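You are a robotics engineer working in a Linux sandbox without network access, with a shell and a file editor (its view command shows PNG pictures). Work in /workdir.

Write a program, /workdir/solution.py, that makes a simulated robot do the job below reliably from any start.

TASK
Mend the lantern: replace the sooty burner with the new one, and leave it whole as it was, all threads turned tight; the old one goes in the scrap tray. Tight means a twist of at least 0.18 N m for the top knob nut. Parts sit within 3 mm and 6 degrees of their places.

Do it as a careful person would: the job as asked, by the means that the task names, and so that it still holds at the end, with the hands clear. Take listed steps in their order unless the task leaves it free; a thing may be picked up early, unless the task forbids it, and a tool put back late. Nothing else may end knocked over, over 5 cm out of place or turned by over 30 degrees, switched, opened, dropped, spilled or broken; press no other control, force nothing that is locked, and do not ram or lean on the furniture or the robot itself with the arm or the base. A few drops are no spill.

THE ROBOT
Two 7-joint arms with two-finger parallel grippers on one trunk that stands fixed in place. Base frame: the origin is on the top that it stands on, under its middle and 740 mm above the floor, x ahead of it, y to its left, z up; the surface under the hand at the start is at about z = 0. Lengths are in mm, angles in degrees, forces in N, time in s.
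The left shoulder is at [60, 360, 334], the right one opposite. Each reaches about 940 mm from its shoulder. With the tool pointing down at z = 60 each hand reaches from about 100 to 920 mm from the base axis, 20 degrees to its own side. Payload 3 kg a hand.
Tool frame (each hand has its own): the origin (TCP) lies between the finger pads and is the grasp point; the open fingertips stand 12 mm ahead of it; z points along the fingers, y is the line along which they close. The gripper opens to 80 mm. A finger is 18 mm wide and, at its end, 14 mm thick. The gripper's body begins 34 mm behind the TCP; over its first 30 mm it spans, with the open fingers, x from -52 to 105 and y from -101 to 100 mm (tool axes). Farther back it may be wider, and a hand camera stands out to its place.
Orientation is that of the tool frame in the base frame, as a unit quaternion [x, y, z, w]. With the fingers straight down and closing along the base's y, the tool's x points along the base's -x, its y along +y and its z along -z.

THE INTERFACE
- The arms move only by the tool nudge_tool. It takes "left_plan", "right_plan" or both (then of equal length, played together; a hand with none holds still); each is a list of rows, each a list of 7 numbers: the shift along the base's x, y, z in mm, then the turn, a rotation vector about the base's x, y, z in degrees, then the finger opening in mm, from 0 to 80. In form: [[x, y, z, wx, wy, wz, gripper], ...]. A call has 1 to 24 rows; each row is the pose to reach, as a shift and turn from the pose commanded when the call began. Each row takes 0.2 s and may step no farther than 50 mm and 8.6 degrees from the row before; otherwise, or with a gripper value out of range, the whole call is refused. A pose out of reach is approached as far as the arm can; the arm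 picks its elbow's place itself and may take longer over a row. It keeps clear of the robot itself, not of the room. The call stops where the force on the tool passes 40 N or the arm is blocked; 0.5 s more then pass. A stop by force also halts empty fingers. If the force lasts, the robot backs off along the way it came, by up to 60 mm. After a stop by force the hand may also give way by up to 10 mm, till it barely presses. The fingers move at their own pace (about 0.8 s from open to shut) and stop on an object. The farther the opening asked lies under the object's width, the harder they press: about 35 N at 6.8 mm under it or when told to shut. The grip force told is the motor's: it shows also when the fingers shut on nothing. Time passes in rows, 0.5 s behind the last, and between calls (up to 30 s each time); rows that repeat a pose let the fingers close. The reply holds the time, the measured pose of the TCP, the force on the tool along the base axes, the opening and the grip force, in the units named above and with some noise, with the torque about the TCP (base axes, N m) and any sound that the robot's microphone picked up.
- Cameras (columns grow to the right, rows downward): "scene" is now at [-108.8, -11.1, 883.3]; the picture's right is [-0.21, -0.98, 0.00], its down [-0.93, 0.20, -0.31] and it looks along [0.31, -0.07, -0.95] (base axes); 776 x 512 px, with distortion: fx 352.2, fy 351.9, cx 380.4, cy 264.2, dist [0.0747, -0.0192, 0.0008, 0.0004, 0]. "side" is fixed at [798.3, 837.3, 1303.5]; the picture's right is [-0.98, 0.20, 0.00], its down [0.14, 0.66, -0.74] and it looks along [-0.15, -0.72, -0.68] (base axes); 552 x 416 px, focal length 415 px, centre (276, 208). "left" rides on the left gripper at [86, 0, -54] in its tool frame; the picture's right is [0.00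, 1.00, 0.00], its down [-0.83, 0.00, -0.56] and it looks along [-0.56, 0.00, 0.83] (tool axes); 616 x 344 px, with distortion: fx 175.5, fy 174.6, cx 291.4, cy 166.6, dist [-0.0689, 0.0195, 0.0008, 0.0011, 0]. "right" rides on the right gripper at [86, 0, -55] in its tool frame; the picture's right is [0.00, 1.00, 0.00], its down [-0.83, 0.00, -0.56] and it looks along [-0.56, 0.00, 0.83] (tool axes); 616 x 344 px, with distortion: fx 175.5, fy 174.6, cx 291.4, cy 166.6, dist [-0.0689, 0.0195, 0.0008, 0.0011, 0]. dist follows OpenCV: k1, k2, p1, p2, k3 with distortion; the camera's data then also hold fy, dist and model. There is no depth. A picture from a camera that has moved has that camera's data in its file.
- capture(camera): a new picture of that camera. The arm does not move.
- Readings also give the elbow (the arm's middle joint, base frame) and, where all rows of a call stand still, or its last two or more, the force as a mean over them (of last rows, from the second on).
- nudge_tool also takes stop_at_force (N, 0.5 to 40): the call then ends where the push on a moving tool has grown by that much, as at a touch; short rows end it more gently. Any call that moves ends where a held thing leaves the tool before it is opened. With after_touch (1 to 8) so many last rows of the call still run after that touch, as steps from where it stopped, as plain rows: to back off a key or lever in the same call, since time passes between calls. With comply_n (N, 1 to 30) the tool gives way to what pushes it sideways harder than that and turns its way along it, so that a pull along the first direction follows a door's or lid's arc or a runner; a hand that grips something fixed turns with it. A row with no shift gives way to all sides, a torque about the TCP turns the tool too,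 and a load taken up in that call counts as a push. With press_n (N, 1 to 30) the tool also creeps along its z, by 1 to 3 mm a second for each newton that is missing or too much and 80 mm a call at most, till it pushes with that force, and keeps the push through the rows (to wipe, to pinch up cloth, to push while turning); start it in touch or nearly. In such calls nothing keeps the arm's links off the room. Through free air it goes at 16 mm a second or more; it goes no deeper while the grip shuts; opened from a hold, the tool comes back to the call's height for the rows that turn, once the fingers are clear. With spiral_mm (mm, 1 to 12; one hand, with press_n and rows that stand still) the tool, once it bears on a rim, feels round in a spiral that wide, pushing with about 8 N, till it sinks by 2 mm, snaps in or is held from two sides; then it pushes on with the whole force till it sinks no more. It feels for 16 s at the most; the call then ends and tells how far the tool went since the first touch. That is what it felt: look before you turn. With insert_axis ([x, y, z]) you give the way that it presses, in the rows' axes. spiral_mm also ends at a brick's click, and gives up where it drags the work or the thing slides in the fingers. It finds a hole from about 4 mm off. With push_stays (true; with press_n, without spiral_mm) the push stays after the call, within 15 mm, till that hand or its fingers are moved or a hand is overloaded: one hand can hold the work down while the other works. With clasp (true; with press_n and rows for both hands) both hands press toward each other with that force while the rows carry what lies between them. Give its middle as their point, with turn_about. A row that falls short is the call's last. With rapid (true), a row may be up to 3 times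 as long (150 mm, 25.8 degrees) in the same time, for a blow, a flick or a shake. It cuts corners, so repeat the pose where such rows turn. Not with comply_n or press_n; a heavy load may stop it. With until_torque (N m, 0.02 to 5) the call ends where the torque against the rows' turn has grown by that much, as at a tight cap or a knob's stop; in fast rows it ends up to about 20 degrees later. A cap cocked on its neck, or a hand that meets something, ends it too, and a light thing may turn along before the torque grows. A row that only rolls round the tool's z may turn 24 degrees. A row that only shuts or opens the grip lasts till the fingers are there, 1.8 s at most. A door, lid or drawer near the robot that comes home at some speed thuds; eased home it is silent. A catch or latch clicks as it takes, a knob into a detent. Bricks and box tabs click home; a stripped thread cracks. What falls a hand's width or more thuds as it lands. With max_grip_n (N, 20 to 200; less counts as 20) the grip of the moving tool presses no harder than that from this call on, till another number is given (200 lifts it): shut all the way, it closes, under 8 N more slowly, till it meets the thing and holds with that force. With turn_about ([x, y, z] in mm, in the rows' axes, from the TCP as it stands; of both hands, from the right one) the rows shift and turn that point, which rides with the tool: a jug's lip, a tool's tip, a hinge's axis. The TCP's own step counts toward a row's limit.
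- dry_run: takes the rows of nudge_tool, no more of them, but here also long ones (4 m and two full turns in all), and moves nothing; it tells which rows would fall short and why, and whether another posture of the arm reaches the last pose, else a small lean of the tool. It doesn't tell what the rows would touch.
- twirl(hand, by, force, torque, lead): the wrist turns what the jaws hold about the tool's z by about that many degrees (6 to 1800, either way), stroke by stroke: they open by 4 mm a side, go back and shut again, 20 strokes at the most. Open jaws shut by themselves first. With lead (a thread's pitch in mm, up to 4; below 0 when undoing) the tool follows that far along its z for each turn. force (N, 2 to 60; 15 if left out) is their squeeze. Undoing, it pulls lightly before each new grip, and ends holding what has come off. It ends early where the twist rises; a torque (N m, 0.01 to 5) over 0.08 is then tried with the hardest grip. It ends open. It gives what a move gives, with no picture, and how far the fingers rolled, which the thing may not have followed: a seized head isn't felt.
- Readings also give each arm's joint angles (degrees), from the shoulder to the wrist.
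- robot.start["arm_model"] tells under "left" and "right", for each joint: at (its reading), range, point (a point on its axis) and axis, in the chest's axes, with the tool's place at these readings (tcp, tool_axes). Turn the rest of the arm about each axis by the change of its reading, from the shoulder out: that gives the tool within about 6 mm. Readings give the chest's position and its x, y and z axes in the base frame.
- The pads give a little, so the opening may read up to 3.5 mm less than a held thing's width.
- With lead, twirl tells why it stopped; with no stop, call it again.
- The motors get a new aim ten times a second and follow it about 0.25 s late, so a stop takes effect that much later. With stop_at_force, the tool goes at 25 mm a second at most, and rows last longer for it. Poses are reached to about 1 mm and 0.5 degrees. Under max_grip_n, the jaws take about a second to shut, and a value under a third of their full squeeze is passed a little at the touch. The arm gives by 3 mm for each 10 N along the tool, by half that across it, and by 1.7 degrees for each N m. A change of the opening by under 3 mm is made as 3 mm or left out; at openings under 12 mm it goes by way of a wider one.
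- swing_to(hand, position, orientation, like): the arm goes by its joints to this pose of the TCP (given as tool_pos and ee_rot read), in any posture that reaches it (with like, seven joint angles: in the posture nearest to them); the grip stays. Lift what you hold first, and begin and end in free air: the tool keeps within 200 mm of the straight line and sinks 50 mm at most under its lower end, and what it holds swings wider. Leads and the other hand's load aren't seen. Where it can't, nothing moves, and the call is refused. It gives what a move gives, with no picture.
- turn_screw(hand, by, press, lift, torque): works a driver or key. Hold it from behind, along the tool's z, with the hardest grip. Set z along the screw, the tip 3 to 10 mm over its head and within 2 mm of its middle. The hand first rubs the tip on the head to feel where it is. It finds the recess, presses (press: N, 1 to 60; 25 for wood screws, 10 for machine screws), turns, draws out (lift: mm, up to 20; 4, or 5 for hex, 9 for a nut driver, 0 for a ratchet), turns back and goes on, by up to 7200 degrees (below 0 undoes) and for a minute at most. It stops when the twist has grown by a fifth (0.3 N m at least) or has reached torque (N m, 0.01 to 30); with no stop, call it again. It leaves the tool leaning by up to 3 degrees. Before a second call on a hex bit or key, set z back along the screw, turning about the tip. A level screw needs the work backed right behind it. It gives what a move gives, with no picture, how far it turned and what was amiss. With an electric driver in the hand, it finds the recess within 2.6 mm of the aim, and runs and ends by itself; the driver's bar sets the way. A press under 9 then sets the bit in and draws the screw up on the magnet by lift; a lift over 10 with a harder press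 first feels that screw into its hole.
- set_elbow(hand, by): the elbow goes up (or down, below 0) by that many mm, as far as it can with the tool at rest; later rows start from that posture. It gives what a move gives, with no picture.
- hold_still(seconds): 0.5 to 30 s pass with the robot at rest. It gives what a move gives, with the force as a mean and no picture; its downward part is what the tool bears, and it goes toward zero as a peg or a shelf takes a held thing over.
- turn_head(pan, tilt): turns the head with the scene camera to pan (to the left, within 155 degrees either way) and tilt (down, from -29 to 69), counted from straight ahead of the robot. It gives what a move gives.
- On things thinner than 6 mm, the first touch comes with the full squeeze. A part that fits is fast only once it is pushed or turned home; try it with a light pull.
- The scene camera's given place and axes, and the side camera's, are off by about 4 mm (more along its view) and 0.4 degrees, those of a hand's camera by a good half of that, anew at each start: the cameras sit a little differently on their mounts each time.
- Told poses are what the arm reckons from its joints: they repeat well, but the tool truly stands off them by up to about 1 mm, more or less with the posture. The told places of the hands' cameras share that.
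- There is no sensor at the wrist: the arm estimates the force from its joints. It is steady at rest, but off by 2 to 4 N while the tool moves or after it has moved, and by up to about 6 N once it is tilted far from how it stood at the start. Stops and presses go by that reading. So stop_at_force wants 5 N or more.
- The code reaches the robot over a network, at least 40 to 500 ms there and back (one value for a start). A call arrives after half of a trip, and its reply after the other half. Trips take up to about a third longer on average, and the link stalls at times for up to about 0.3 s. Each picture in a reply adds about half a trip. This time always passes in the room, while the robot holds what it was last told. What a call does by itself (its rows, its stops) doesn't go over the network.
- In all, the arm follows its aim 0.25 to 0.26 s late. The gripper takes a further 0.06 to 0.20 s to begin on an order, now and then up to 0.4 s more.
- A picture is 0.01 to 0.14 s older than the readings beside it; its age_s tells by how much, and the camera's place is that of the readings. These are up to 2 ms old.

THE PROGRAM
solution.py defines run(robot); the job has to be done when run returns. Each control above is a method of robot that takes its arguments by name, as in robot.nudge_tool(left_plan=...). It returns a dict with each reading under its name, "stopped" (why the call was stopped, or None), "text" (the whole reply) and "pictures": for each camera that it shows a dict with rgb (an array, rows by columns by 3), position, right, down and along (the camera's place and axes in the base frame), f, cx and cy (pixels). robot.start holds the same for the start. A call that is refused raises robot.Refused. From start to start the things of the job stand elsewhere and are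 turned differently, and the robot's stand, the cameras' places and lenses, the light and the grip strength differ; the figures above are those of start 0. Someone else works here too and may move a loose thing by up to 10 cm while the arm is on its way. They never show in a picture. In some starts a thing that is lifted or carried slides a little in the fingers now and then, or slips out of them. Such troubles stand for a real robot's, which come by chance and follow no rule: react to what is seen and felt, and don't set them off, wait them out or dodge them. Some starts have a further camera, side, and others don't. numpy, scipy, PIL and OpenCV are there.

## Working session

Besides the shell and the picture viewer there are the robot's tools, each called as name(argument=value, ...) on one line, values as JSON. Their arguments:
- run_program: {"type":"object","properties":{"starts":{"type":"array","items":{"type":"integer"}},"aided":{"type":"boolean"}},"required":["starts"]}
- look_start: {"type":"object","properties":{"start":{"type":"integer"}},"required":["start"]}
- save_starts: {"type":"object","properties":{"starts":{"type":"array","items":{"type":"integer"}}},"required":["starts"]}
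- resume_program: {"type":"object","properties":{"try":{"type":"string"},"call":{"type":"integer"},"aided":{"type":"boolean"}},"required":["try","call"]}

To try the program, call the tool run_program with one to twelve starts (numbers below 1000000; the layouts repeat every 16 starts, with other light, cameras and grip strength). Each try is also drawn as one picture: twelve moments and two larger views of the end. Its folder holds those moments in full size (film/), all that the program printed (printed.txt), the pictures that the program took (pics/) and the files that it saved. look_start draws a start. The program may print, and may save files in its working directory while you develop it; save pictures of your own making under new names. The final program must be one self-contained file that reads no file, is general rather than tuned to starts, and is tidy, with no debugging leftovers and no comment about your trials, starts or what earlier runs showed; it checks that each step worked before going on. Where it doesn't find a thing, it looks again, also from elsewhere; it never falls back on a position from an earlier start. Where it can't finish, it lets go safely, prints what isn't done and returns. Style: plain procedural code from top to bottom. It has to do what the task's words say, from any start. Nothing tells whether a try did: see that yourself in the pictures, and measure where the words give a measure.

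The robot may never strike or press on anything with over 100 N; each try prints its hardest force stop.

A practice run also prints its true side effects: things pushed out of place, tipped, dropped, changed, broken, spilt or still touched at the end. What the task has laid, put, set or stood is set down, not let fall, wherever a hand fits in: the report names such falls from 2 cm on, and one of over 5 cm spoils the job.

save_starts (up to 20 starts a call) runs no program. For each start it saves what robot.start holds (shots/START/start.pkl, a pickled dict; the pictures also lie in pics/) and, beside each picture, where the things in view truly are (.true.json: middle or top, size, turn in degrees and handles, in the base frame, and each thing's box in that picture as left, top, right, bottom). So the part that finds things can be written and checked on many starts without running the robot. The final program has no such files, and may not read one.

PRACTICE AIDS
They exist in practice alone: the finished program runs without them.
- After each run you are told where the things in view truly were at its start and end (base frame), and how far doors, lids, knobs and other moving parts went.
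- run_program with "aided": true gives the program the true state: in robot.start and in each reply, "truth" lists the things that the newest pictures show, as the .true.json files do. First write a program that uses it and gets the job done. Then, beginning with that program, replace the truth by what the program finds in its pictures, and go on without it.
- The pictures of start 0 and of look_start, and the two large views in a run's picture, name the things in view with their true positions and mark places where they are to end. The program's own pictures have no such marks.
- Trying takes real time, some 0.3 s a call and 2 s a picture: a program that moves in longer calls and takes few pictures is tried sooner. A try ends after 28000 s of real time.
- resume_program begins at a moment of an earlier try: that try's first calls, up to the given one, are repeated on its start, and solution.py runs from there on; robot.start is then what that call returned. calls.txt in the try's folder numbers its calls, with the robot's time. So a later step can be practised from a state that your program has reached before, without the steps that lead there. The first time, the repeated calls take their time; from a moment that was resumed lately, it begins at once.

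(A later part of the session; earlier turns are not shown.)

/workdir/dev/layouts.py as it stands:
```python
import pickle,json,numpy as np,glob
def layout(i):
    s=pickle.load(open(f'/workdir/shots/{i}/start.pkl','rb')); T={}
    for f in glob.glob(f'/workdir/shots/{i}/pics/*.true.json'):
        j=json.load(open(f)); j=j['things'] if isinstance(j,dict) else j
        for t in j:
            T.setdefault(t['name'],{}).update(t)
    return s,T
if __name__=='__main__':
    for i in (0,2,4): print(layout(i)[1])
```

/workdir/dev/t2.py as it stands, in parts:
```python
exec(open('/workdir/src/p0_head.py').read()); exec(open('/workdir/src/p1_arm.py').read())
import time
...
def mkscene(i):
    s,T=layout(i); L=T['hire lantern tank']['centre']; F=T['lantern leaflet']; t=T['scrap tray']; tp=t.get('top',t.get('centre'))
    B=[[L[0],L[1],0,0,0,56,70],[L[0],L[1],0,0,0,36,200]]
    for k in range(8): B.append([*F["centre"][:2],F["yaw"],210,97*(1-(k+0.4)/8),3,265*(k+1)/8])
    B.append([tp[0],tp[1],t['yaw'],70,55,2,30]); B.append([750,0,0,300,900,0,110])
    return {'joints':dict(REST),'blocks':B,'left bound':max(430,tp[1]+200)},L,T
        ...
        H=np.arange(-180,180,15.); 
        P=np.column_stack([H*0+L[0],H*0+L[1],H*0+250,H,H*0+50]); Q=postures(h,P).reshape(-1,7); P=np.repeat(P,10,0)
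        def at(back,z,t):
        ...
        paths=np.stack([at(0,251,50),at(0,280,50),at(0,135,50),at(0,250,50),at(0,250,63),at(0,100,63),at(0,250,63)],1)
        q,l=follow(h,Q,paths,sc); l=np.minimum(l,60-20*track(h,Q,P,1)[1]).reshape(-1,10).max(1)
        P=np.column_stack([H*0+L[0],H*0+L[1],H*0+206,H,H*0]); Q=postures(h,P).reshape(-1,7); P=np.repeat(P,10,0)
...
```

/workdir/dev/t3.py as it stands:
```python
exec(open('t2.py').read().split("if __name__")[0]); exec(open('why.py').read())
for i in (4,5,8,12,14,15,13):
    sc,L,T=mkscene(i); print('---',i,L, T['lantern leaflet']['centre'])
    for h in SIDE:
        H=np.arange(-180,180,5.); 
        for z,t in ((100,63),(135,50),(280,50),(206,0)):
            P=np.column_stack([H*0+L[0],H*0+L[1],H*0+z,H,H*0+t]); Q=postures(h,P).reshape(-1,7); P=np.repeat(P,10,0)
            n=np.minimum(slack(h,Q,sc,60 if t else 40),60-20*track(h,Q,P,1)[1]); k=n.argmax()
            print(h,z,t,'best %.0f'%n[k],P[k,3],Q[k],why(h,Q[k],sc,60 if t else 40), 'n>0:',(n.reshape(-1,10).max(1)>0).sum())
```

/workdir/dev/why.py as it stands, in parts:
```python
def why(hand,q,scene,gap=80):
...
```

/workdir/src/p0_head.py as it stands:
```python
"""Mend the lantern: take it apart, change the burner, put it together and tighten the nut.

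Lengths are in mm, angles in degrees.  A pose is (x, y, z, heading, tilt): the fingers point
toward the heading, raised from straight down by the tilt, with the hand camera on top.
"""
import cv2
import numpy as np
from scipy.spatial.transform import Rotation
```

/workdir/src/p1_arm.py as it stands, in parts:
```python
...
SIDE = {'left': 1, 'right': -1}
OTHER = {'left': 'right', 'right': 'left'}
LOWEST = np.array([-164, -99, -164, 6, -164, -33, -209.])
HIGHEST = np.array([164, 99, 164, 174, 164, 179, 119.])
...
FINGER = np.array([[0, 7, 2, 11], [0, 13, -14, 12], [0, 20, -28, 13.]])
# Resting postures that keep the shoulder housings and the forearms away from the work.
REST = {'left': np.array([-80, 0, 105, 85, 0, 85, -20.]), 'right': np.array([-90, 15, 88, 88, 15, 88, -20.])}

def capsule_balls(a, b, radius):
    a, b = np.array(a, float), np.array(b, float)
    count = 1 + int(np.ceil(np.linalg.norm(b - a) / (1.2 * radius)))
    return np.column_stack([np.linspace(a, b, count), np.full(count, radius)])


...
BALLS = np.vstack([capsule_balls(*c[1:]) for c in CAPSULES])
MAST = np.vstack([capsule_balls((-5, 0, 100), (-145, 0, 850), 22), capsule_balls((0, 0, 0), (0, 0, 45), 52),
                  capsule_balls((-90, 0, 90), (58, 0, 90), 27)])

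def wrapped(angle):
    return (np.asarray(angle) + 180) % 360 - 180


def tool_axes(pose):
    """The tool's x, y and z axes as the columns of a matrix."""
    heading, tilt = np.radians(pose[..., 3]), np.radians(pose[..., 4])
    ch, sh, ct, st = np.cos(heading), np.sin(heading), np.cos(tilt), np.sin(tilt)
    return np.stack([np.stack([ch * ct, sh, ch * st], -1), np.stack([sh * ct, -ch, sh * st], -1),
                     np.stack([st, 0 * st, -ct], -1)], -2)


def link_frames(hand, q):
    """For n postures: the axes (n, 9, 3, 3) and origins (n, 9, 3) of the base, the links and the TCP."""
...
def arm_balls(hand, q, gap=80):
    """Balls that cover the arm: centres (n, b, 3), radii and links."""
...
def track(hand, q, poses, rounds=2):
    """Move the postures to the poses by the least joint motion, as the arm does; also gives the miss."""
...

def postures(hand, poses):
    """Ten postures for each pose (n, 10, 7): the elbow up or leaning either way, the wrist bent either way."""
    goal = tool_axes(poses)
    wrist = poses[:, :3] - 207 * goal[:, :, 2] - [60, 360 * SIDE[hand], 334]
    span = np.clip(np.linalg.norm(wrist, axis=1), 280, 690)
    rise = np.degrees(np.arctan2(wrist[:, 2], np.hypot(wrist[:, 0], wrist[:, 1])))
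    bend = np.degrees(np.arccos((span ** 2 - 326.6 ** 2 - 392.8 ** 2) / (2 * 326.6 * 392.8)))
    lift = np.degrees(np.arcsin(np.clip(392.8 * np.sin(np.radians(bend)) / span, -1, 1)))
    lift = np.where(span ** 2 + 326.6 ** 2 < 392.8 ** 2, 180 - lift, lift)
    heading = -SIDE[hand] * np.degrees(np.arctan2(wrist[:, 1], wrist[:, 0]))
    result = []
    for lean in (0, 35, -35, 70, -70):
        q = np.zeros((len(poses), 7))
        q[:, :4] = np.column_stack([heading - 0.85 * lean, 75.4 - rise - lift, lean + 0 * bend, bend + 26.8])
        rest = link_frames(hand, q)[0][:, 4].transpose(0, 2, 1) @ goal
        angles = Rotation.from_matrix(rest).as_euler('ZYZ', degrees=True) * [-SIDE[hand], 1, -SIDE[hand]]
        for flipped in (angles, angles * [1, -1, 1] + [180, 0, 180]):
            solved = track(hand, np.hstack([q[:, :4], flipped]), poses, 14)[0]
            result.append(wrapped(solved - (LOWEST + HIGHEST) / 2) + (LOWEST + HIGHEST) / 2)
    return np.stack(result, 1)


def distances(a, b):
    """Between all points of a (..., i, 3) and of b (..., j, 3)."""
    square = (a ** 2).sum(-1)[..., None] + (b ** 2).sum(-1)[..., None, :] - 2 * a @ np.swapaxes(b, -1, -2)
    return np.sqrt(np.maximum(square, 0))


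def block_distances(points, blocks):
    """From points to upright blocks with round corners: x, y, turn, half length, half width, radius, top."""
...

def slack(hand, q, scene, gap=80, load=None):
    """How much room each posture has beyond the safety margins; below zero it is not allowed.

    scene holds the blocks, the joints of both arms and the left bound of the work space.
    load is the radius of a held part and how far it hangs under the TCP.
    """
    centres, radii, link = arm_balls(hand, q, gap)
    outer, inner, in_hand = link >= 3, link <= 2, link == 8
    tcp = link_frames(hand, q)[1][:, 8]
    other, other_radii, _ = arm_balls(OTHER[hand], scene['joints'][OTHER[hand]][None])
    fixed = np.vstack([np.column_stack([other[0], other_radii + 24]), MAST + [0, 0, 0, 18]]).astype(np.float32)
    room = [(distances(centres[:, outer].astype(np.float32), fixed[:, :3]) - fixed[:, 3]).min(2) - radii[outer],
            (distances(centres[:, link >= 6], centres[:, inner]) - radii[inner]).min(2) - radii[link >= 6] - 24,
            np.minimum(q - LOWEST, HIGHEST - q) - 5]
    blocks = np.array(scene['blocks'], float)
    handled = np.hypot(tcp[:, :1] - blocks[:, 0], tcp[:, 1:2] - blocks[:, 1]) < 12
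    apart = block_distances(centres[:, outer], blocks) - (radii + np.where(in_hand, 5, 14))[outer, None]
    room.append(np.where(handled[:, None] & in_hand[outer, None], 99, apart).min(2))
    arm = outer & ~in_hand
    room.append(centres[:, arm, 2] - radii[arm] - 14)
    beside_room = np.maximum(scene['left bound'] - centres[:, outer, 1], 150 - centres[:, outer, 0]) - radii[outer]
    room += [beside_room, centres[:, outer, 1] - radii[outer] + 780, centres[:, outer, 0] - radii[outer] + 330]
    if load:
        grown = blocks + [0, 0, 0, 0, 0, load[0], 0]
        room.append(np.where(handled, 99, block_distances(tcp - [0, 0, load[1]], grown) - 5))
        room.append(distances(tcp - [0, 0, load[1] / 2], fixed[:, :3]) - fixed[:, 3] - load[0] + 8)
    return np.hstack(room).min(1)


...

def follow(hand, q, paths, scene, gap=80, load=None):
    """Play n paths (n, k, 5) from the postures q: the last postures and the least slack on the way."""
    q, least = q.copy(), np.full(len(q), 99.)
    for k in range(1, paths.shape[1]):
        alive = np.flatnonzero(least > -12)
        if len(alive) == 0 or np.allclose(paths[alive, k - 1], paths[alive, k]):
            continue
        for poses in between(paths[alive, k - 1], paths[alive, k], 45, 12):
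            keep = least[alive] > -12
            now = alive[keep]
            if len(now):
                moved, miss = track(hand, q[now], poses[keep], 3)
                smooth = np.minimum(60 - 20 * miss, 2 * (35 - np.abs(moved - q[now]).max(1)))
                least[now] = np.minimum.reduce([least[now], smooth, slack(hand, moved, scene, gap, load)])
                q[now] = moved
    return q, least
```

```bash
cd /workdir/dev && cat > t4.py <<'E'
exec(open('t2.py').read().split("if __name__")[0]); exec(open('why.py').read())
rng=np.random.default_rng(0)
for i in (8,15,4,5,0):
    sc,L,T=mkscene(i); print('---',i,L, T['lantern leaflet']['centre'])
    for h in SIDE:
        n=3000; P=np.tile([L[0],L[1],206,0,0.],(n,1)); P[:,3]=rng.uniform(-180,180,n)
        Q,m=track(h,rng.uniform(LOWEST,HIGHEST,(n,7)),P,40); Q=wrapped(Q-(LOWEST+HIGHEST)/2)+(LOWEST+HIGHEST)/2
        s=np.minimum(slack(h,Q,sc,40),60-20*m); seen=[]
        for k in np.argsort(-s)[:400]:
            if all(np.abs(Q[k,:6]-Q[j,:6]).max()>40 for j in seen):
                seen.append(k); print(h,'best %.0f'%s[k],'%.0f'%P[k,3],Q[k],why(h,Q[k],sc,40))
                if len(seen)>3: break
E
python3 t4.py
```

```text
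--- 8 [21.0, -146.0, 99.0] [424.0, -21.0, 133.0]
left best 15 77 [ 13.  78.  97. 128. -77.  88.  38.] mast5z384:15 q2:16 block4-9:55
left best -3 -40 [  -8.  -97.   77.  128.   88.  104. -174.] mast6z410:-3 q2:-3 back:23
left best -4 -114 [-163.  -98.  -77.  128.  -89.  106. -150.] q2:-4 mast5z384:19 other8-1:32
left best -6 -176 [ -2. -55.  90. 130.  61.  69.  58.] mast6z410:-6 other8-1:28 q2:39
right best -9 122 [ 151. -103.  -68.  178.  -69.  104. -153.] q4:-9 self6-1:5 mast8z281:9
right best -9 -129 [-131.  103. -112.  178.   69.  103.    1.] q4:-9 self6-1:-2 mast8z281:28
right best -9 12 [  49. -102.   68.  178.   68.  103. -141.] q4:-9 self8-2:-6 mast8z281:16
right best -9 106 [ -29.  102.  112.  178.  -68.  103. -137.] q4:-9 self6-2:4 mast8z255:7
--- 15 [27.0, -142.0, 99.0] [372.0, -171.0, 133.0]
left best 18 -21 [ 12.  76.  96. 129. -75.  86. -61.] q2:18 mast5z384:18 other8-1:38
left best -4 -67 [  -8.  -98.   77.  128.   88.  106. -203.] mast6z410:-4 q2:-4 back:24
left best -5 -89 [-164.  -99.  -76.  128.  -89.  106. -126.] q1:-5 block4-9:9 mast5z384:22
left best -7 5 [  -2.  -58.   89.  130.   63.   71. -124.] mast6z410:-7 other8-1:33 q2:36
right best -8 -66 [-133.  102. -112.  177.   69.  103.  -65.] q4:-8 self6-1:-0 back:53
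right best -8 24 [  47. -101.   68.  177.   69.  102. -155.] q4:-8 self6-2:-0 mast8z281:13
right best -9 96 [ -32.   98.  113.  178.  -67.   98. -129.] q4:-9 block4-9:-8 self6-2:6
right best -9 101 [ 148.  -97.  -66.  178.  -67.   97. -135.] q4:-9 block4-9:-2 self6-1:6
--- 4 [83.0, -134.0, 99.0] [345.0, -25.0, 133.0]
left best 37 21 [  2.  57.  92. 132. -63.  70. -30.] q4:37 mast8z255:43 other8-2:54
left best 7 -4 [ -11.  -87.   80.  130.   82.   96. -146.] mast5z410:7 q2:7 back:40
left best 3 149 [  4.  17.  84. 136. -24.  44.  74.] mast5z384:3 q4:33 other8-1:52
left best -7 107 [ 166.  101. -104.  130.   89.  108.  -36.] q1:-7 mast5z359:7 back:36
right best -7 160 [-149.  101. -111.  176.   70.  102.   54.] q4:-7 self8-1:-6 back:23
right best -7 130 [ -43.  101.  111.  176.  -69.  102. -176.] q4:-7 self6-2:12 mast8z255:27
right best -7 -76 [  31. -101.   69.  176.   69.  102.  -70.] q4:-7 self6-2:5 back:22
right best -7 135 [ 137. -100.  -69.  176.  -69.  102. -181.] q4:-7 self6-1:12 mast8z255:28
--- 5 [81.0, -149.0, 99.0] [370.0, -116.0, 133.0]
left best 40 100 [  5.  54.  90. 129. -61.  68.  48.] q4:40 wall:41 mast5z384:45
left best 4 -25 [  14.   15.   74.  134.  -20.   44. -103.] mast5z410:4 other8-1:34 q4:35
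left best 3 137 [-13. -89.  80. 127.  83.  97.  -4.] mast5z410:3 q2:5 other8-1:45
left best -0 -52 [  9.  94. 102. 127. -86. 102. -96.] q2:-0 block4-9:17 other8-2:49
right best -10 -173 [-146.  104. -112.  179.   68.  104.   28.] q2:-10 self6-1:-6 back:31
right best -10 140 [ -46.  103.  112.  179.  -68.  104. -187.] q4:-10 self6-2:0 mast8z255:41
right best -10 76 [ 134. -103.  -68.  179.  -68.  104. -123.] q4:-10 self6-1:0 mast8z281:69
right best -10 -76 [  35. -103.   68.  179.   68.  104.  -68.] q4:-10 self6-2:-6 back:31
--- 0 [92.0, -191.0, 99.0] [328.0, -175.0, 133.0]
left best 39 75 [ 12.  48.  82. 121. -55.  65.  18.] other8-1:39 q2:46 mast5z384:60
left best 24 86 [ 45.  14.  43. 125. -13.  45.   2.] mast5z436:24 other8-1:34 q4:44
left best 21 112 [-135.  -14. -138.  125.  -13.   45.   28.] q3:21 other8-1:23 mast5z436:24
left best 13 86 [ 84.  10.   3. 126.  -1.  44.  -7.] mast5z462:13 other8-1:35 q4:43
right best -12 149 [-81.  24. 166. 164. 171. -40. -56.] q6:-12 self8-1:-1 block7-1:78
right best -12 123 [  59.  -24.   15.  164. -171.  -40.  -58.] q6:-12 self8-2:-8 mast8z255:78
right best -12 143 [100. -24. -16. 164. 170. -40. -49.] q6:-12 self8-1:2 block7-1:78
right best -12 44 [-122.   24. -164.  164. -170.  -40.   21.] q6:-12 self8-1:15 block7-1:78
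```

```bash
cd /workdir && python3 - <<'E'
s=open('src/p1_arm.py').read()
a=s.index('def postures'); b=s.index('def distances')
s=s[:a]+'''def postures(hand, poses):
    """For each pose a posture for each swivel of the elbow, in one stack (poses x swivels, 7)."""
    poses = np.repeat(poses, len(SWIVELS), 0)
    goal, signs = tool_axes(poses), np.array([-SIDE[hand], 1, -SIDE[hand]])
    wrist = poses[:, :3] - 207 * goal[:, :, 2] - [60, 360 * SIDE[hand], 334]
    way = wrist / np.linalg.norm(wrist, axis=1, keepdims=True)
    span = np.clip(np.linalg.norm(wrist, axis=1) - 50, 230, 690)
    bend = np.degrees(np.arccos((span ** 2 - 326.6 ** 2 - 392.8 ** 2) / (2 * 326.6 * 392.8)))
    lift = np.degrees(np.arccos((span ** 2 + 326.6 ** 2 - 392.8 ** 2) / (2 * 326.6 * span)))
    upper = np.column_stack([np.arctan2(way[:, 1], way[:, 0]), np.radians(75.4 - lift) - np.arcsin(way[:, 2])])
    swivel = Rotation.from_rotvec(way * np.resize(SWIVELS, len(poses))[:, None], degrees=True)
    shoulder = (swivel * Rotation.from_euler('ZY', upper)).as_euler('ZYZ', degrees=True) * signs
    mirrored = wrapped(shoulder * [1, -1, 1] + [180, 0, 180])
    nearer = np.abs(mirrored).sum(1, keepdims=True) < np.abs(shoulder).sum(1, keepdims=True)
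    q = np.column_stack([np.where(nearer, mirrored, shoulder), bend + 26.8, np.zeros((len(poses), 3))])
    remaining = link_frames(hand, q)[0][:, 4].transpose(0, 2, 1) @ goal
    q[:, 4:] = Rotation.from_matrix(remaining).as_euler('ZYZ', degrees=True) * signs
    middle = (LOWEST + HIGHEST) / 2
    return wrapped(track(hand, q, poses, 12)[0] - middle) + middle


'''+s[b:]
s=s.replace("# Resting postures","SWIVELS = np.array([1, 18, -18, 36, -36, 54, -54, 72, -72, 90, -90.])\n# Resting postures")
open('src/p1_arm.py','w').write(s)
E
cd dev && sed -i 's/np.repeat(P,10,0)/np.repeat(P,11,0)/g; s/reshape(-1,10)/reshape(-1,11)/g' t2.py t3.py && python3 t2.py && python3 t3.py | grep -E "^---| 63 | 206 " | grep -v "^right"; python3 -c "
exec(open('t2.py').read().split('if __name__')[0])
print(postures('left',np.array([[21,-146,206,77,0.]])));print(postures('left',np.array([[164,-171,130,-100,50.]])))"
```

```text
 0  left [  92. -191.] ...222..................   nut ..00...012....04999862..
 0 right [  92. -191.] ...121..................   nut ........................
 1  left [ 164. -171.] ..2222.................2   nut 475375589964479999999964
 1 right [ 164. -171.] ..222222...............0   nut ........................
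 2  left [ 127. -193.] ..2222..................   nut ..01....33....06999973..
 2 right [ 127. -193.] ..2222..................   nut ........................
 3  left [ 105. -157.] 222202.................1   nut 522676899998899999999997
 3 right [ 105. -157.] .222020.................   nut ........................
 4  left [  83. -134.] .............00.........   nut 112799999999999999999983
 4 right [  83. -134.] ........................   nut ........................
 5  left [  81. -149.] .............2.........1   nut 002797899999999999999983
 5 right [  81. -149.] ........................   nut ........................
 6  left [  82. -199.] ..2220..................   nut ...............169753...
 6 right [  82. -199.] ...01...................   nut ........................
 7  left [204.  44.] ...............1..2222..   nut 333333011233333333333333
 7 right [204.  44.] ....22.........1..2222..   nut 778888888888888888887777
 8  left [  21. -146.] 2............2.........2   nut .0333333333333333332231.
 8 right [  21. -146.] ............0...........   nut ........................
 9  left [ 159. -174.] 212222.................1   nut 355474479953359999999953
 9 right [ 159. -174.] 21222222...............0   nut ........................
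10  left [  87. -199.] ..2220..................   nut ...............169753...
10 right [  87. -199.] ...01...................   nut ........................
11  left [137. -22.] 2.0.................0222   nut 442...344444444444444444
11 right [137. -22.] 220..................022   nut 233333333333333333333311
12  left [ 139. -105.] ..20..........0.....12..   nut 661113466666666666666666
12 right [ 139. -105.] ..20....................   nut ........................
13  left [129. 128.] .....................022   nut ........................
13 right [129. 128.] ..2.......2..........022   nut 799999999999999999999515
14  left [ 108. -140.] ..2..........2..........   nut 512689999999999999999995
14 right [ 108. -140.] ..2.....................   nut ........................
15  left [  27. -142.] 1............2.........2   nut .0455555555554455552151.
15 right [  27. -142.] ........................   nut ........................
0.2530782222747803
--- 4 [83.0, -134.0, 99.0] [345.0, -25.0, 133.0]
left 100 63 best 16 20.0 [-18. -63. 119. 116.   1.  65. -60.] mast8z126:16 other8-0:19 block7-1:22 n>0: 8
left 206 0 best 37 -80.0 [   2.   54.   91.  132.  -61.   68. -132.] q4:37 mast5z384:45 other8-1:46 n>0: 72
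--- 5 [81.0, -149.0, 99.0] [370.0, -116.0, 133.0]
left 100 63 best 14 160.0 [ 73.  39.  -1. 106.  45.  88.  27.] block6-7:14 other8-0:16 q2:55 n>0: 11
left 206 0 best 40 50.0 [  5.  54.  90. 129. -60.  68.  -2.] q4:40 wall:41 mast5z384:45 n>0: 72
--- 8 [21.0, -146.0, 99.0] [424.0, -21.0, 133.0]
left 100 63 best 22 15.0 [-27. -50. 134. 111. -18.  71. -47.] block7-1:22 mast8z90:22 q3:25 n>0: 17
left 206 0 best 12 -150.0 [  12.   71.   95.  128.  -72.   82. -190.] mast5z384:12 q7:14 other8-1:40 n>0: 65
--- 12 [139.0, -105.0, 99.0] [418.0, -105.0, 133.0]
left 100 63 best 22 120.0 [ 29.  68.  58.  91. -22. 108.  41.] block7-1:22 q2:26 other5-2:27 n>0: 17
left 206 0 best 20 -180.0 [ 92.  -2. -12. 142.  -1.  40.  81.] mast5z436:20 q4:27 wall:43 n>0: 72
--- 14 [108.0, -140.0, 99.0] [390.0, -90.0, 133.0]
left 100 63 best 16 15.0 [-19. -62. 119. 120.  -2.  57. -62.] other8-0:16 mast8z90:16 block7-1:22 n>0: 10
left 206 0 best 27 -65.0 [   1.   35.   86.  133.  -45.   54. -129.] wall:27 q4:36 mast5z384:46 n>0: 72
--- 15 [27.0, -142.0, 99.0] [372.0, -171.0, 133.0]
left 100 63 best 22 20.0 [-29. -50. 135. 109. -15.  74. -46.] block7-1:22 mast8z90:24 q3:24 n>0: 16
left 206 0 best 16 -140.0 [  11.   71.   95.  129.  -72.   82. -180.] mast5z384:16 q2:23 other8-1:54 n>0: 65
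--- 13 [129.0, 128.0, 99.0] [444.0, 84.0, 133.0]
left 100 63 best 22 160.0 [118.  33. -61. 147.  47.  94. -10.] block7-1:22 q4:22 mast8z90:34 n>0: 14
left 206 0 best -6 -180.0 [ 22. -87.  66. 175.  65.  89.  27.] q4:-6 back:4 self6-2:15 n>0: 0
[[100.   4.  -6. 135.   1.  42.  -9.]
 [-14. -11. 109. 134.  16.  43. -20.]
 [ 23.  11.  71. 134. -16.  43.   3.]
 [ -3. -35.  95. 132.  44.  54. -40.]
 [ 12.  35.  85. 132. -44.  54.  22.]
 [ -2. -54.  90. 130.  61.  68. -49.]
 [ 11.  54.  90. 130. -61.  68.  32.]
 [ -3. -71.  85. 128.  72.  82. -54.]
 [ 12.  71.  95. 128. -72.  82.  37.]
 [ -6. -88.  80. 128.  82.  96. -57.]
 [ 15.  88. 100. 128. -82.  96.  40.]]
[[  78.   16.    1.  135.  137.   24.   26.]
 [ 126.   22.  -47.  137.  134.   35.   41.]
 [  25.   27.   51.  130.  153.   12.   -7.]
 [ -33.  -37.  113.  140.  134.   47.   55.]
 [  10.   42.   61.  127. -179.    8.  -50.]
 [ -24.  -55.  105.  142.  138.   59.   67.]
 [  -1.   56.   65.  130. -152.   12.  -92.]
 [ -18.  -72.  102.  144.  143.   69.   79.]
 [ -10.   73.   70.  134. -138.   23. -122.]
 [ -14.  -90.  101.  146.  150.   79.   91.]
 [ -17.   91.   73.  138. -134.   35. -140.]]
```

```bash
cd /workdir && python3 - <<'E'
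s=open('src/p1_arm.py').read()
s=s.replace('''def slack(hand, q, scene, gap=80, load=None):
    """How much room each posture has beyond the safety margins; below zero it is not allowed.

    scene holds the blocks, the joints of both arms and the left bound of the work space.
    load is the radius of a held part and how far it hangs under the TCP.
    """''','''def slack(world, hand, q, gap=80, load=None):
    """How much room each posture has beyond the safety margins.

    load is the radius of a held part and how far it hangs under the TCP.
    """''')
s=s.replace("scene['joints']","world['joints']").replace("np.array(scene['blocks'], float)","np.vstack(list(world['blocks'].values()))").replace("scene['left bound']","world['left bound']")
s=s.replace("def follow(hand, q, paths, scene, gap=80, load=None):","def follow(world, hand, q, paths, gap=80, load=None):").replace("slack(hand, moved, scene, gap, load)","slack(world, hand, moved, gap, load)")
s=s.replace("""REST = {'left': np.array([-80, 0, 105, 85, 0, 85, -20.]), 'right': np.array([-90, 15, 88, 88, 15, 88, -20.])}""","""REST = {'left': np.array([-80, 0, 105, 90, 0, 90, -20.]), 'right': np.array([-90, 15, 88, 90, 15, 90, -20.])}""")
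open('src/p1_arm.py','w').write(s)
E
cat > src/p2_plan.py <<'E'
# ---------------------------------------------------------------- planning

AMPLE, SCANT = 6, -8
HEADINGS = np.arange(-180, 180, 6.)


def at_height(poses, z):
    poses = np.array(poses, float)
    poses[..., 2] = z
    return poses


def visits(x, y, steps, headings=HEADINGS):
    """A chain of poses at a place for each heading (n, k, 5); a step is (distance back, z, tilt)."""
    back, z, tilt = np.array(steps, float).T
    x, y, headings = (np.reshape(values, (-1, 1)) for values in (x, y, headings))
    return np.stack(np.broadcast_arrays(x - back * np.cos(np.radians(headings)), y - back * np.sin(np.radians(headings)),
                                        z, headings, tilt), -1)


def straight_ways(world, hand, chains, costs, gap, load):
    """Ways that go up, across and through a chain without a change of posture: (score, slack, path), best first."""
    start, q, found = world['pose'][hand], world['joints'][hand], []
    chains = chains.copy()
    chains[..., 3] = start[3] + wrapped(chains[..., 3] - start[3])
    costs = costs + np.abs(chains[:, 0, 3] - start[3]) / 40
    for level, extra in ((0, 0), (380, 2)):
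        for batch in np.array_split(np.argsort(costs)[:1500], [12, 70, 270, 670]):
            if len(batch) == 0 or (found and found[0][0] >= 2 * AMPLE - costs[batch[0]] - extra - 1):
                break
            here = np.broadcast_to(start, chains[batch, 0].shape)
            height = np.maximum(max(level, min(start[2], 300), 245), chains[batch, 0, 2])
            lead = np.stack([at_height(here, np.maximum(height, start[2])), at_height(chains[batch, 0], height)], 1)
            paths = np.concatenate([lead, chains[batch]], 1)
            risen, first = follow(world, hand, q[None], np.array([[start, paths[:, 0].max(0)]]), gap, load)
            if first[0] < min(slack(world, hand, q[None], gap, load)[0], 0) + SCANT:
                break
            least = follow(world, hand, np.tile(risen, (len(batch), 1)), paths, gap, load)[1]
            found += [(min(room, 2 * AMPLE) - cost - extra, room, path)
                      for room, cost, path in zip(least, costs[batch], paths) if room > SCANT]
            found.sort(key=lambda way: -way[0])
    return found


def joint_slack(world, hand, a, b, gap, load):
    """The least slack on the straight lines in joint space from the postures a to b."""
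    a, b = np.broadcast_arrays(np.atleast_2d(a), np.atleast_2d(b))
    q = np.linspace(a, b, 2 + int(np.abs(b - a)[:, :6].max() / 6))[1:]
    tcp = link_frames(hand, q.reshape(-1, 7))[1][:, 8]
    room = np.minimum(slack(world, hand, q.reshape(-1, 7), gap, load), (tcp[:, 2] - 300) / 2)
    return room.reshape(len(q), -1).min(0)


def swung_ways(world, hand, q, chains, costs, gap, load):
    """Ways that swing from q to a new posture over a chain: (score, slack, postures, chain), best first."""
    order = np.argsort(costs + np.random.default_rng(0).uniform(0, 2, len(costs)))[:120]
    chains, costs = np.repeat(chains[order], len(SWIVELS), 0), np.repeat(costs[order], len(SWIVELS))
    lowest = chains[np.arange(len(chains)), chains[:, :, 2].argmin(1)]
    deep = postures(hand, lowest[::len(SWIVELS)])
    least = np.minimum(slack(world, hand, deep, gap, load), 60 - 20 * track(hand, deep, lowest, 1)[1])
    keep = np.argsort(costs - np.minimum(least, 3 * AMPLE))[:150]
    keep = keep[least[keep] > SCANT]
    if len(keep) == 0:
        return []
    back = chains[keep, :chains[0, :, 2].argmin() + 1][:, ::-1]
    back = np.concatenate([back, at_height(back[:, -1:], np.maximum(back[:, -1:, 2], 370))], 1)
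    high, room = follow(world, hand, deep[keep], back, gap, load)
    least = np.minimum(least[keep], room)
    best = np.argsort(costs[keep] - np.minimum(least, 3 * AMPLE))[:50]
    best = best[least[best] > SCANT]
    found = []
    for via in [[]] + [[posture] for posture in world['stations'][hand]]:
        if len(best) == 0 or (found and found[0][1] >= AMPLE):
            break
        room = joint_slack(world, hand, via[0] if via else q, high[best], gap, load)
        room = np.minimum(room, joint_slack(world, hand, q, via[0], gap, load)[0] if via else 99)
        for i, spare in zip(best, np.minimum(room, least[best])):
            effort = np.abs(np.diff([q] + via + [high[i]], axis=0)).max(1).sum() / 60
            if spare > SCANT:
                found.append((min(spare, 3 * AMPLE) - costs[keep[i]] - effort, spare, via + [high[i]], chains[keep[i]]))
        found.sort(key=lambda way: -way[0])
    return found
E
cat > dev/t5.py <<'E'
for f in ('p0_head','p1_arm','p2_plan'): exec(open(f'/workdir/src/{f}.py').read())
import time,sys
from layouts import layout
np.set_printoptions(precision=0,suppress=True,linewidth=220)
def mkworld(i):
    s,T=layout(i); L=T['hire lantern tank']['centre']; F=T['lantern leaflet']; t=T['scrap tray']; tp=t.get('top',t.get('centre'))
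    B={'lantern':np.array([[L[0],L[1],0,0,0,56,70],[L[0],L[1],0,0,0,36,200]]),
       'leaflet':np.array([[*F['centre'][:2],F['yaw'],210,97*(1-(k+.4)/8),3,265*(k+1)/8] for k in range(8)]),
       'tray':np.array([[tp[0],tp[1],t['yaw'],70,55,2,30]]),'far':np.array([[750,0,0,300,900,0,110]])}
    return {'joints':dict(REST),'blocks':B,'left bound':max(430,tp[1]+200),'stations':{h:[REST[h]] for h in SIDE},'pose':{}},L,T,s
if __name__=='__main__':
  for i in range(16):
    w,L,T,s=mkworld(i); t0=time.time()
    q0={h:np.array(s[h+'_joint angles'],float) for h in SIDE}
    r=[]
    for a in SIDE:
        w['joints']=dict(q0); x=joint_slack(w,a,q0[a],REST[a],80,None)[0]; w['joints'][a]=REST[a]; y=joint_slack(w,OTHER[a],q0[OTHER[a]],REST[OTHER[a]],80,None)[0]; r.append((int(x),int(y)))
    w['joints']=dict(REST); out=[]
    for h in SIDE:
        for name,steps,gap,load in (('nut',[(0,245,0),(0,204,0)],40,(15,16)),('50',[(105,278,50),(0,278,50),(0,125,50)],80,None),('63',[(48,245,63),(3,245,63),(3,101,63)],40,(17,28))):
            c=visits(L[0],L[1],steps); f=swung_ways(w,h,REST[h],c,np.zeros(len(c)),gap,load)
            out.append('%s %s:'%(h[0],name)+('%3d h%4d v%d'%(f[0][1],f[0][3][0,3],len(f[0][2])) if f else '    -       '))
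    print('%2d'%i,r,' | '.join(out),round(time.time()-t0,1))
E
cd dev && python3 t5.py
```

```text
 0 [(-3, 20), (20, -3)] l nut:  3 h  84 v1 | l 50:  4 h-120 v1 | l 63:  4 h-108 v1 | r nut:    -        | r 50:  5 h-114 v1 | r 63: 12 h-108 v1 1.5
 1 [(42, 30), (30, 42)] l nut: 35 h  78 v1 | l 50:  5 h-132 v1 | l 63: 12 h-144 v1 | r nut:    -        | r 50:  5 h-132 v1 | r 63: 12 h-144 v1 1.8
 2 [(-2, 29), (29, -2)] l nut:  1 h 120 v1 | l 50:  3 h-120 v1 | l 63:  4 h-102 v1 | r nut:    -        | r 50:  5 h-114 v1 | r 63: 12 h-108 v1 1.8
 3 [(-7, 29), (29, -7)] l nut:    -        | l 50:  3 h-126 v1 | l 63:  5 h-108 v1 | r nut:    -        | r 50:  5 h-132 v1 | r 63: 12 h-144 v1 1.9
 4 [(44, 40), (40, 44)] l nut: 26 h -18 v1 | l 50:  5 h-156 v1 | l 63:    -        | r nut:    -        | r 50:  5 h-138 v1 | r 63:    -        1.3
 5 [(-13, 43), (43, -13)] l nut:    -        | l 50:  4 h-126 v1 | l 63:  0 h-108 v1 | r nut:    -        | r 50:  5 h-132 v1 | r 63: -2 h-114 v1 1.7
 6 [(26, 26), (26, 26)] l nut: 19 h  96 v1 | l 50:  5 h-138 v1 | l 63: 12 h-156 v1 | r nut:    -        | r 50:  4 h-114 v1 | r 63: 12 h-108 v1 1.5
 7 [(16, 20), (20, 23)] l nut:  9 h 102 v1 | l 50:  5 h-138 v1 | l 63: 12 h 132 v1 | r nut: 21 h -30 v1 | r 50:  5 h 138 v1 | r 63: 12 h 138 v1 1.7
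 8 [(50, 15), (15, 50)] l nut: 11 h -18 v1 | l 50:  5 h 174 v1 | l 63: 12 h 174 v1 | r nut:    -        | r 50:  2 h-150 v1 | r 63:  0 h-168 v1 1.8
 9 [(-2, 36), (36, -2)] l nut:  1 h 132 v1 | l 50:  4 h-114 v1 | l 63:  4 h-102 v1 | r nut:    -        | r 50:  5 h-132 v1 | r 63: 12 h-138 v1 2.0
10 [(54, 9), (9, 54)] l nut: 23 h  90 v1 | l 50:  5 h-138 v1 | l 63: 12 h-144 v1 | r nut:    -        | r 50:  4 h-114 v1 | r 63: 12 h-108 v1 1.7
11 [(-12, 25), (25, -12)] l nut:  0 h   6 v1 | l 50:  5 h-168 v1 | l 63: 12 h-156 v1 | r nut: 11 h -18 v1 | r 50:  5 h 168 v1 | r 63: 11 h-168 v1 1.9
12 [(-2, 45), (45, -2)] l nut:  3 h  48 v1 | l 50:  5 h-126 v1 | l 63:  3 h-138 v1 | r nut: -1 h -24 v1 | r 50:  5 h-168 v1 | r 63: 12 h-144 v1 1.9
13 [(-74, -66), (20, 27)] l nut: -5 h 150 v1 | l 50:  5 h 168 v1 | l 63: 12 h 150 v1 | r nut:    -        | r 50:  5 h 150 v1 | r 63: 12 h 144 v1 1.9
14 [(-3, 26), (26, -3)] l nut:    -        | l 50:  5 h-120 v1 | l 63:  2 h-144 v1 | r nut:    -        | r 50:  5 h-138 v1 | r 63:  7 h-150 v1 1.5
15 [(-23, 26), (26, -23)] l nut:    -        | l 50:  2 h-156 v1 | l 63:  0 h-174 v1 | r nut:    -        | r 50:  4 h-156 v1 | r 63:  0 h-174 v1 1.9
```

```bash
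cd /workdir && python3 - <<'E'
s=open('src/p1_arm.py').read()
s=s.replace("""MAST = np.vstack([capsule_balls((-5, 0, 100), (-145, 0, 850), 22), capsule_balls((0, 0, 0), (0, 0, 45), 52),
                  capsule_balls((-90, 0, 90), (58, 0, 90), 27)])""","""# The head's mast with its foot and bracket, and the space behind it, which the arms stay out of.
MAST = np.vstack([capsule_balls((-5, 0, 100), (-145, 0, 850), 22), capsule_balls((0, 0, 0), (0, 0, 45), 52),
                  capsule_balls((-90, 0, 90), (58, 0, 90), 27), capsule_balls((-150, 0, 100), (-290, 0, 850), 60)])""")
s=s.replace("np.array([-80, 0, 105, 90, 0, 90, -20.])","np.array([-80, -10, 108, 90, -10, 90, -20.])")
open('src/p1_arm.py','w').write(s)
s=open('dev/t5.py').read()
s=s.replace("[L[0],L[1],0,0,0,36,200]]","[L[0],L[1],0,0,0,36,170],[L[0],L[1],0,0,0,15,211]]")
open('dev/t5.py','w').write(s)
E
cd dev && cat > why.py <<'E'
def why(world,hand,q,gap=80):
    q=q[None]; centres,radii,link=arm_balls(hand,q,gap); c=centres[0]; tcp=link_frames(hand,q)[1][0,8]; out=[]
    o,orad,ol=arm_balls(OTHER[hand],world['joints'][OTHER[hand]][None]); o=o[0]; outer=link>=3
    D=distances(c[outer],o)-orad-24-radii[outer,None]; i,j=np.unravel_index(D.argmin(),D.shape); out.append((D.min(),f'other{link[outer][i]}-{ol[j]}'))
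    D=distances(c[outer],MAST[:,:3])-MAST[:,3]-18-radii[outer,None]; i,j=np.unravel_index(D.argmin(),D.shape); out.append((D.min(),f'mast{link[outer][i]}z{MAST[j,2]:.0f}r{MAST[j,3]:.0f}'))
    D=distances(c[link>=6],c[link<=2])-radii[link<=2]-radii[link>=6,None]-24; i,j=np.unravel_index(D.argmin(),D.shape); out.append((D.min(),f'self{link[link>=6][i]}-{link[link<=2][j]}'))
    m=np.minimum(q[0]-LOWEST,HIGHEST-q[0])-5; out.append((m.min(),f'q{m.argmin()+1}'))
    B=np.vstack(list(world['blocks'].values())); N=[k for k,v in world['blocks'].items() for _ in v]; hd=np.hypot(*(tcp[:2]-B[:,:2]).T)<12
    D=block_distances(c[outer],B)-(radii+np.where(link==8,5,14))[outer,None]; D=np.where(hd&(link==8)[outer,None],99,D); i,j=np.unravel_index(D.argmin(),D.shape); out.append((D.min(),f'{N[j]}{link[outer][i]}'))
    arm=outer&(link<8); out.append(((c[arm,2]-radii[arm]-14).min(),'table'))
    out.append(((np.maximum(world['left bound']-c[outer,1],150-c[outer,0])-radii[outer]).min(),'wall'))
    out.append(((c[outer,0]-radii[outer]+330).min(),'back'))
    return ' '.join('%s:%.0f'%(n,v) for v,n in sorted(out)[:3])
E
python3 -c "
exec(open('t5.py').read().split('if __name__')[0]); exec(open('why.py').read())
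w=mkworld(0)[0]
for q in ([-80,-10,108,90,-10,90,-20],[-80,10,108,90,10,90,-20],[-80,10,108,90,-10,90,-20],[-80,15,100,90,15,90,-20],[-85,15,100,90,15,93,-20]):
    q=np.array(q,float); A,O=link_frames('left',q[None]); print(q,O[0,4],O[0,8],A[0,8,:,2]*100,why(w,'left',q))
A,O=link_frames('right',REST['right'][None]); print(O[0,4],O[0,8],A[0,8,:,2]*100)
"
```

```text
[-80. -10. 108.  90. -10.  90. -20.] [123. 268. 641.] [561. 100. 502.] [ 11.  32. -94.] q3:51 wall:57 mast3z591r22:196
[-80.  10. 108.  90.  10.  90. -20.] [142. 376. 650.] [539. 104. 561.] [-11. -32. -94.] wall:-51 q3:51 mast3z617r22:296
[-80.  10. 108.  90. -10.  90. -20.] [142. 376. 650.] [573. 167. 550.] [   5.   -2. -100.] wall:-51 q3:51 mast3z617r22:296
[-80.  15. 100.  90.  15.  90. -20.] [152. 413. 643.] [573. 176. 564.] [-13. -48. -87.] wall:-75 q3:59 mast3z617r22:334
[-85.  15. 100.  90.  15.  93. -20.] [147. 421. 643.] [576. 222. 560.] [-14. -48. -87.] wall:-79 q3:59 mast3z617r22:340
[ 142. -445.  638.] [ 616. -378.  535.] [  1.  50. -87.]
```

```bash
cd /workdir/dev && python3 -c "
exec(open('t5.py').read().split('if __name__')[0]); exec(open('why.py').read())
np.set_printoptions(precision=1)
w=mkworld(0)[0]
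for h,q in (('left',[-80,-6,104,90,6,90,-20]),('right',[-90,15,88,90,-15,90,-20])):
    q=np.array(q,float); A,O=link_frames(h,q[None]); y=A[0,8,:,1]; p=np.r_[O[0,8],np.degrees(np.arctan2(y[0],-y[1])),0]
    q=track(h,q[None],p[None],5)[0][0].round(); A,O=link_frames(h,q[None]);  print(q,p,O[0,4],O[0,8],A[0,8,:,2]*100,why(w,h,q))
"
```

```text
[-77.  -2. 103.  92.   2.  88. -17.] [554.4  95.7 509.4 136.1   0. ] [131.7 313.1 649.2] [556.3 103.4 507.4] [  -0.7    0.3 -100. ] wall:10 q3:56 mast3z617r22:238
[-92.  15.  89.  91. -15.  89. -20.] [ 612.3 -481.8  506.9 -161.9    0. ] [ 139.5 -446.   638.9] [ 610.8 -489.7  503. ] [  -0.4    0.  -100. ] q1:67 other5-5:293 leaflet3:315
```

```bash
cd /workdir && sed -i "s/^REST = .*/REST = {'left': np.array([-78, -7, 104, 91, 7, 87, -18.]), 'right': np.array([-92, 15, 89, 91, -15, 89, -20.])}/" src/p1_arm.py && cd dev && python3 t5.py
```

```text
 0 [(15, 20), (20, 15)] l nut: 24 h  84 v1 | l 50: 16 h-120 v1 | l 63:  1 h-132 v1 | r nut:    -        | r 50:  2 h-144 v1 | r 63:  1 h-132 v1 1.6
 1 [(44, 30), (30, 44)] l nut: 35 h  78 v1 | l 50: 16 h-132 v1 | l 63:  1 h-144 v1 | r nut:    -        | r 50:  0 h-162 v1 | r 63:  1 h-150 v1 2.1
 2 [(16, 29), (29, 16)] l nut: 31 h  90 v1 | l 50: 16 h-120 v1 | l 63:  1 h-150 v1 | r nut:    -        | r 50:  6 h-150 v1 | r 63:  1 h-138 v1 1.8
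 3 [(7, 29), (29, 7)] l nut:    -        | l 50: 16 h-150 v1 | l 63:  1 h-162 v1 | r nut:    -        | r 50: -3 h-156 v1 | r 63:  1 h-174 v1 1.9
 4 [(45, 40), (40, 45)] l nut: 26 h 108 v1 | l 50: 16 h 174 v1 | l 63: -6 h 150 v1 | r nut:    -        | r 50:  7 h-168 v1 | r 63:    -        1.2
 5 [(0, 43), (43, 0)] l nut:    -        | l 50: 16 h-150 v1 | l 63:  1 h 162 v1 | r nut:    -        | r 50:  5 h-162 v1 | r 63: -3 h 168 v1 1.7
 6 [(33, 26), (26, 33)] l nut: 22 h  90 v1 | l 50: 16 h-138 v1 | l 63:  1 h-150 v1 | r nut:    -        | r 50: -1 h-138 v1 | r 63:  1 h-132 v1 1.8
 7 [(-39, -37), (20, 23)] l nut:  9 h 132 v1 | l 50: 16 h 150 v1 | l 63:  1 h 138 v1 | r nut:    -        | r 50: 16 h 138 v1 | r 63:  1 h 138 v1 2.0
 8 [(52, 15), (15, 52)] l nut: 11 h  36 v1 | l 50: 16 h 174 v1 | l 63:  1 h-174 v1 | r nut:    -        | r 50:  0 h-156 v1 | r 63:  0 h-168 v1 1.9
 9 [(16, 36), (36, 16)] l nut: 22 h 138 v1 | l 50: 16 h-132 v1 | l 63:  1 h-144 v1 | r nut:    -        | r 50:  3 h-162 v1 | r 63:  1 h-144 v1 2.1
10 [(55, 9), (9, 55)] l nut: 22 h  90 v1 | l 50: 16 h-120 v1 | l 63:  1 h-150 v1 | r nut:    -        | r 50:  0 h-144 v1 | r 63:  1 h-132 v1 1.8
11 [(-12, 25), (25, -12)] l nut:  0 h   6 v1 | l 50: 16 h-174 v1 | l 63:  1 h 174 v1 | r nut: -4 h -24 v1 | r 50: 15 h 168 v1 | r 63:  1 h 174 v1 1.9
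12 [(17, 45), (45, 17)] l nut:  4 h  48 v1 | l 50: 16 h-150 v1 | l 63:  1 h-144 v1 | r nut: -1 h -24 v1 | r 50:  2 h-174 v1 | r 63: -5 h 138 v1 1.9
13 [(-97, -88), (19, 27)] l nut: -5 h 150 v1 | l 50: 16 h 126 v1 | l 63:  1 h 150 v1 | r nut:    -        | r 50: 11 h 126 v1 | r 63: -4 h 132 v1 1.8
14 [(11, 26), (26, 11)] l nut:    -        | l 50: 16 h-156 v1 | l 63:  1 h-144 v1 | r nut:    -        | r 50:  3 h-162 v1 | r 63:  1 h-150 v1 1.7
15 [(-7, 25), (25, -7)] l nut:    -        | l 50: 16 h-168 v1 | l 63:  1 h-180 v1 | r nut:    -        | r 50:  0 h-156 v1 | r 63:  0 h-174 v1 1.8
```

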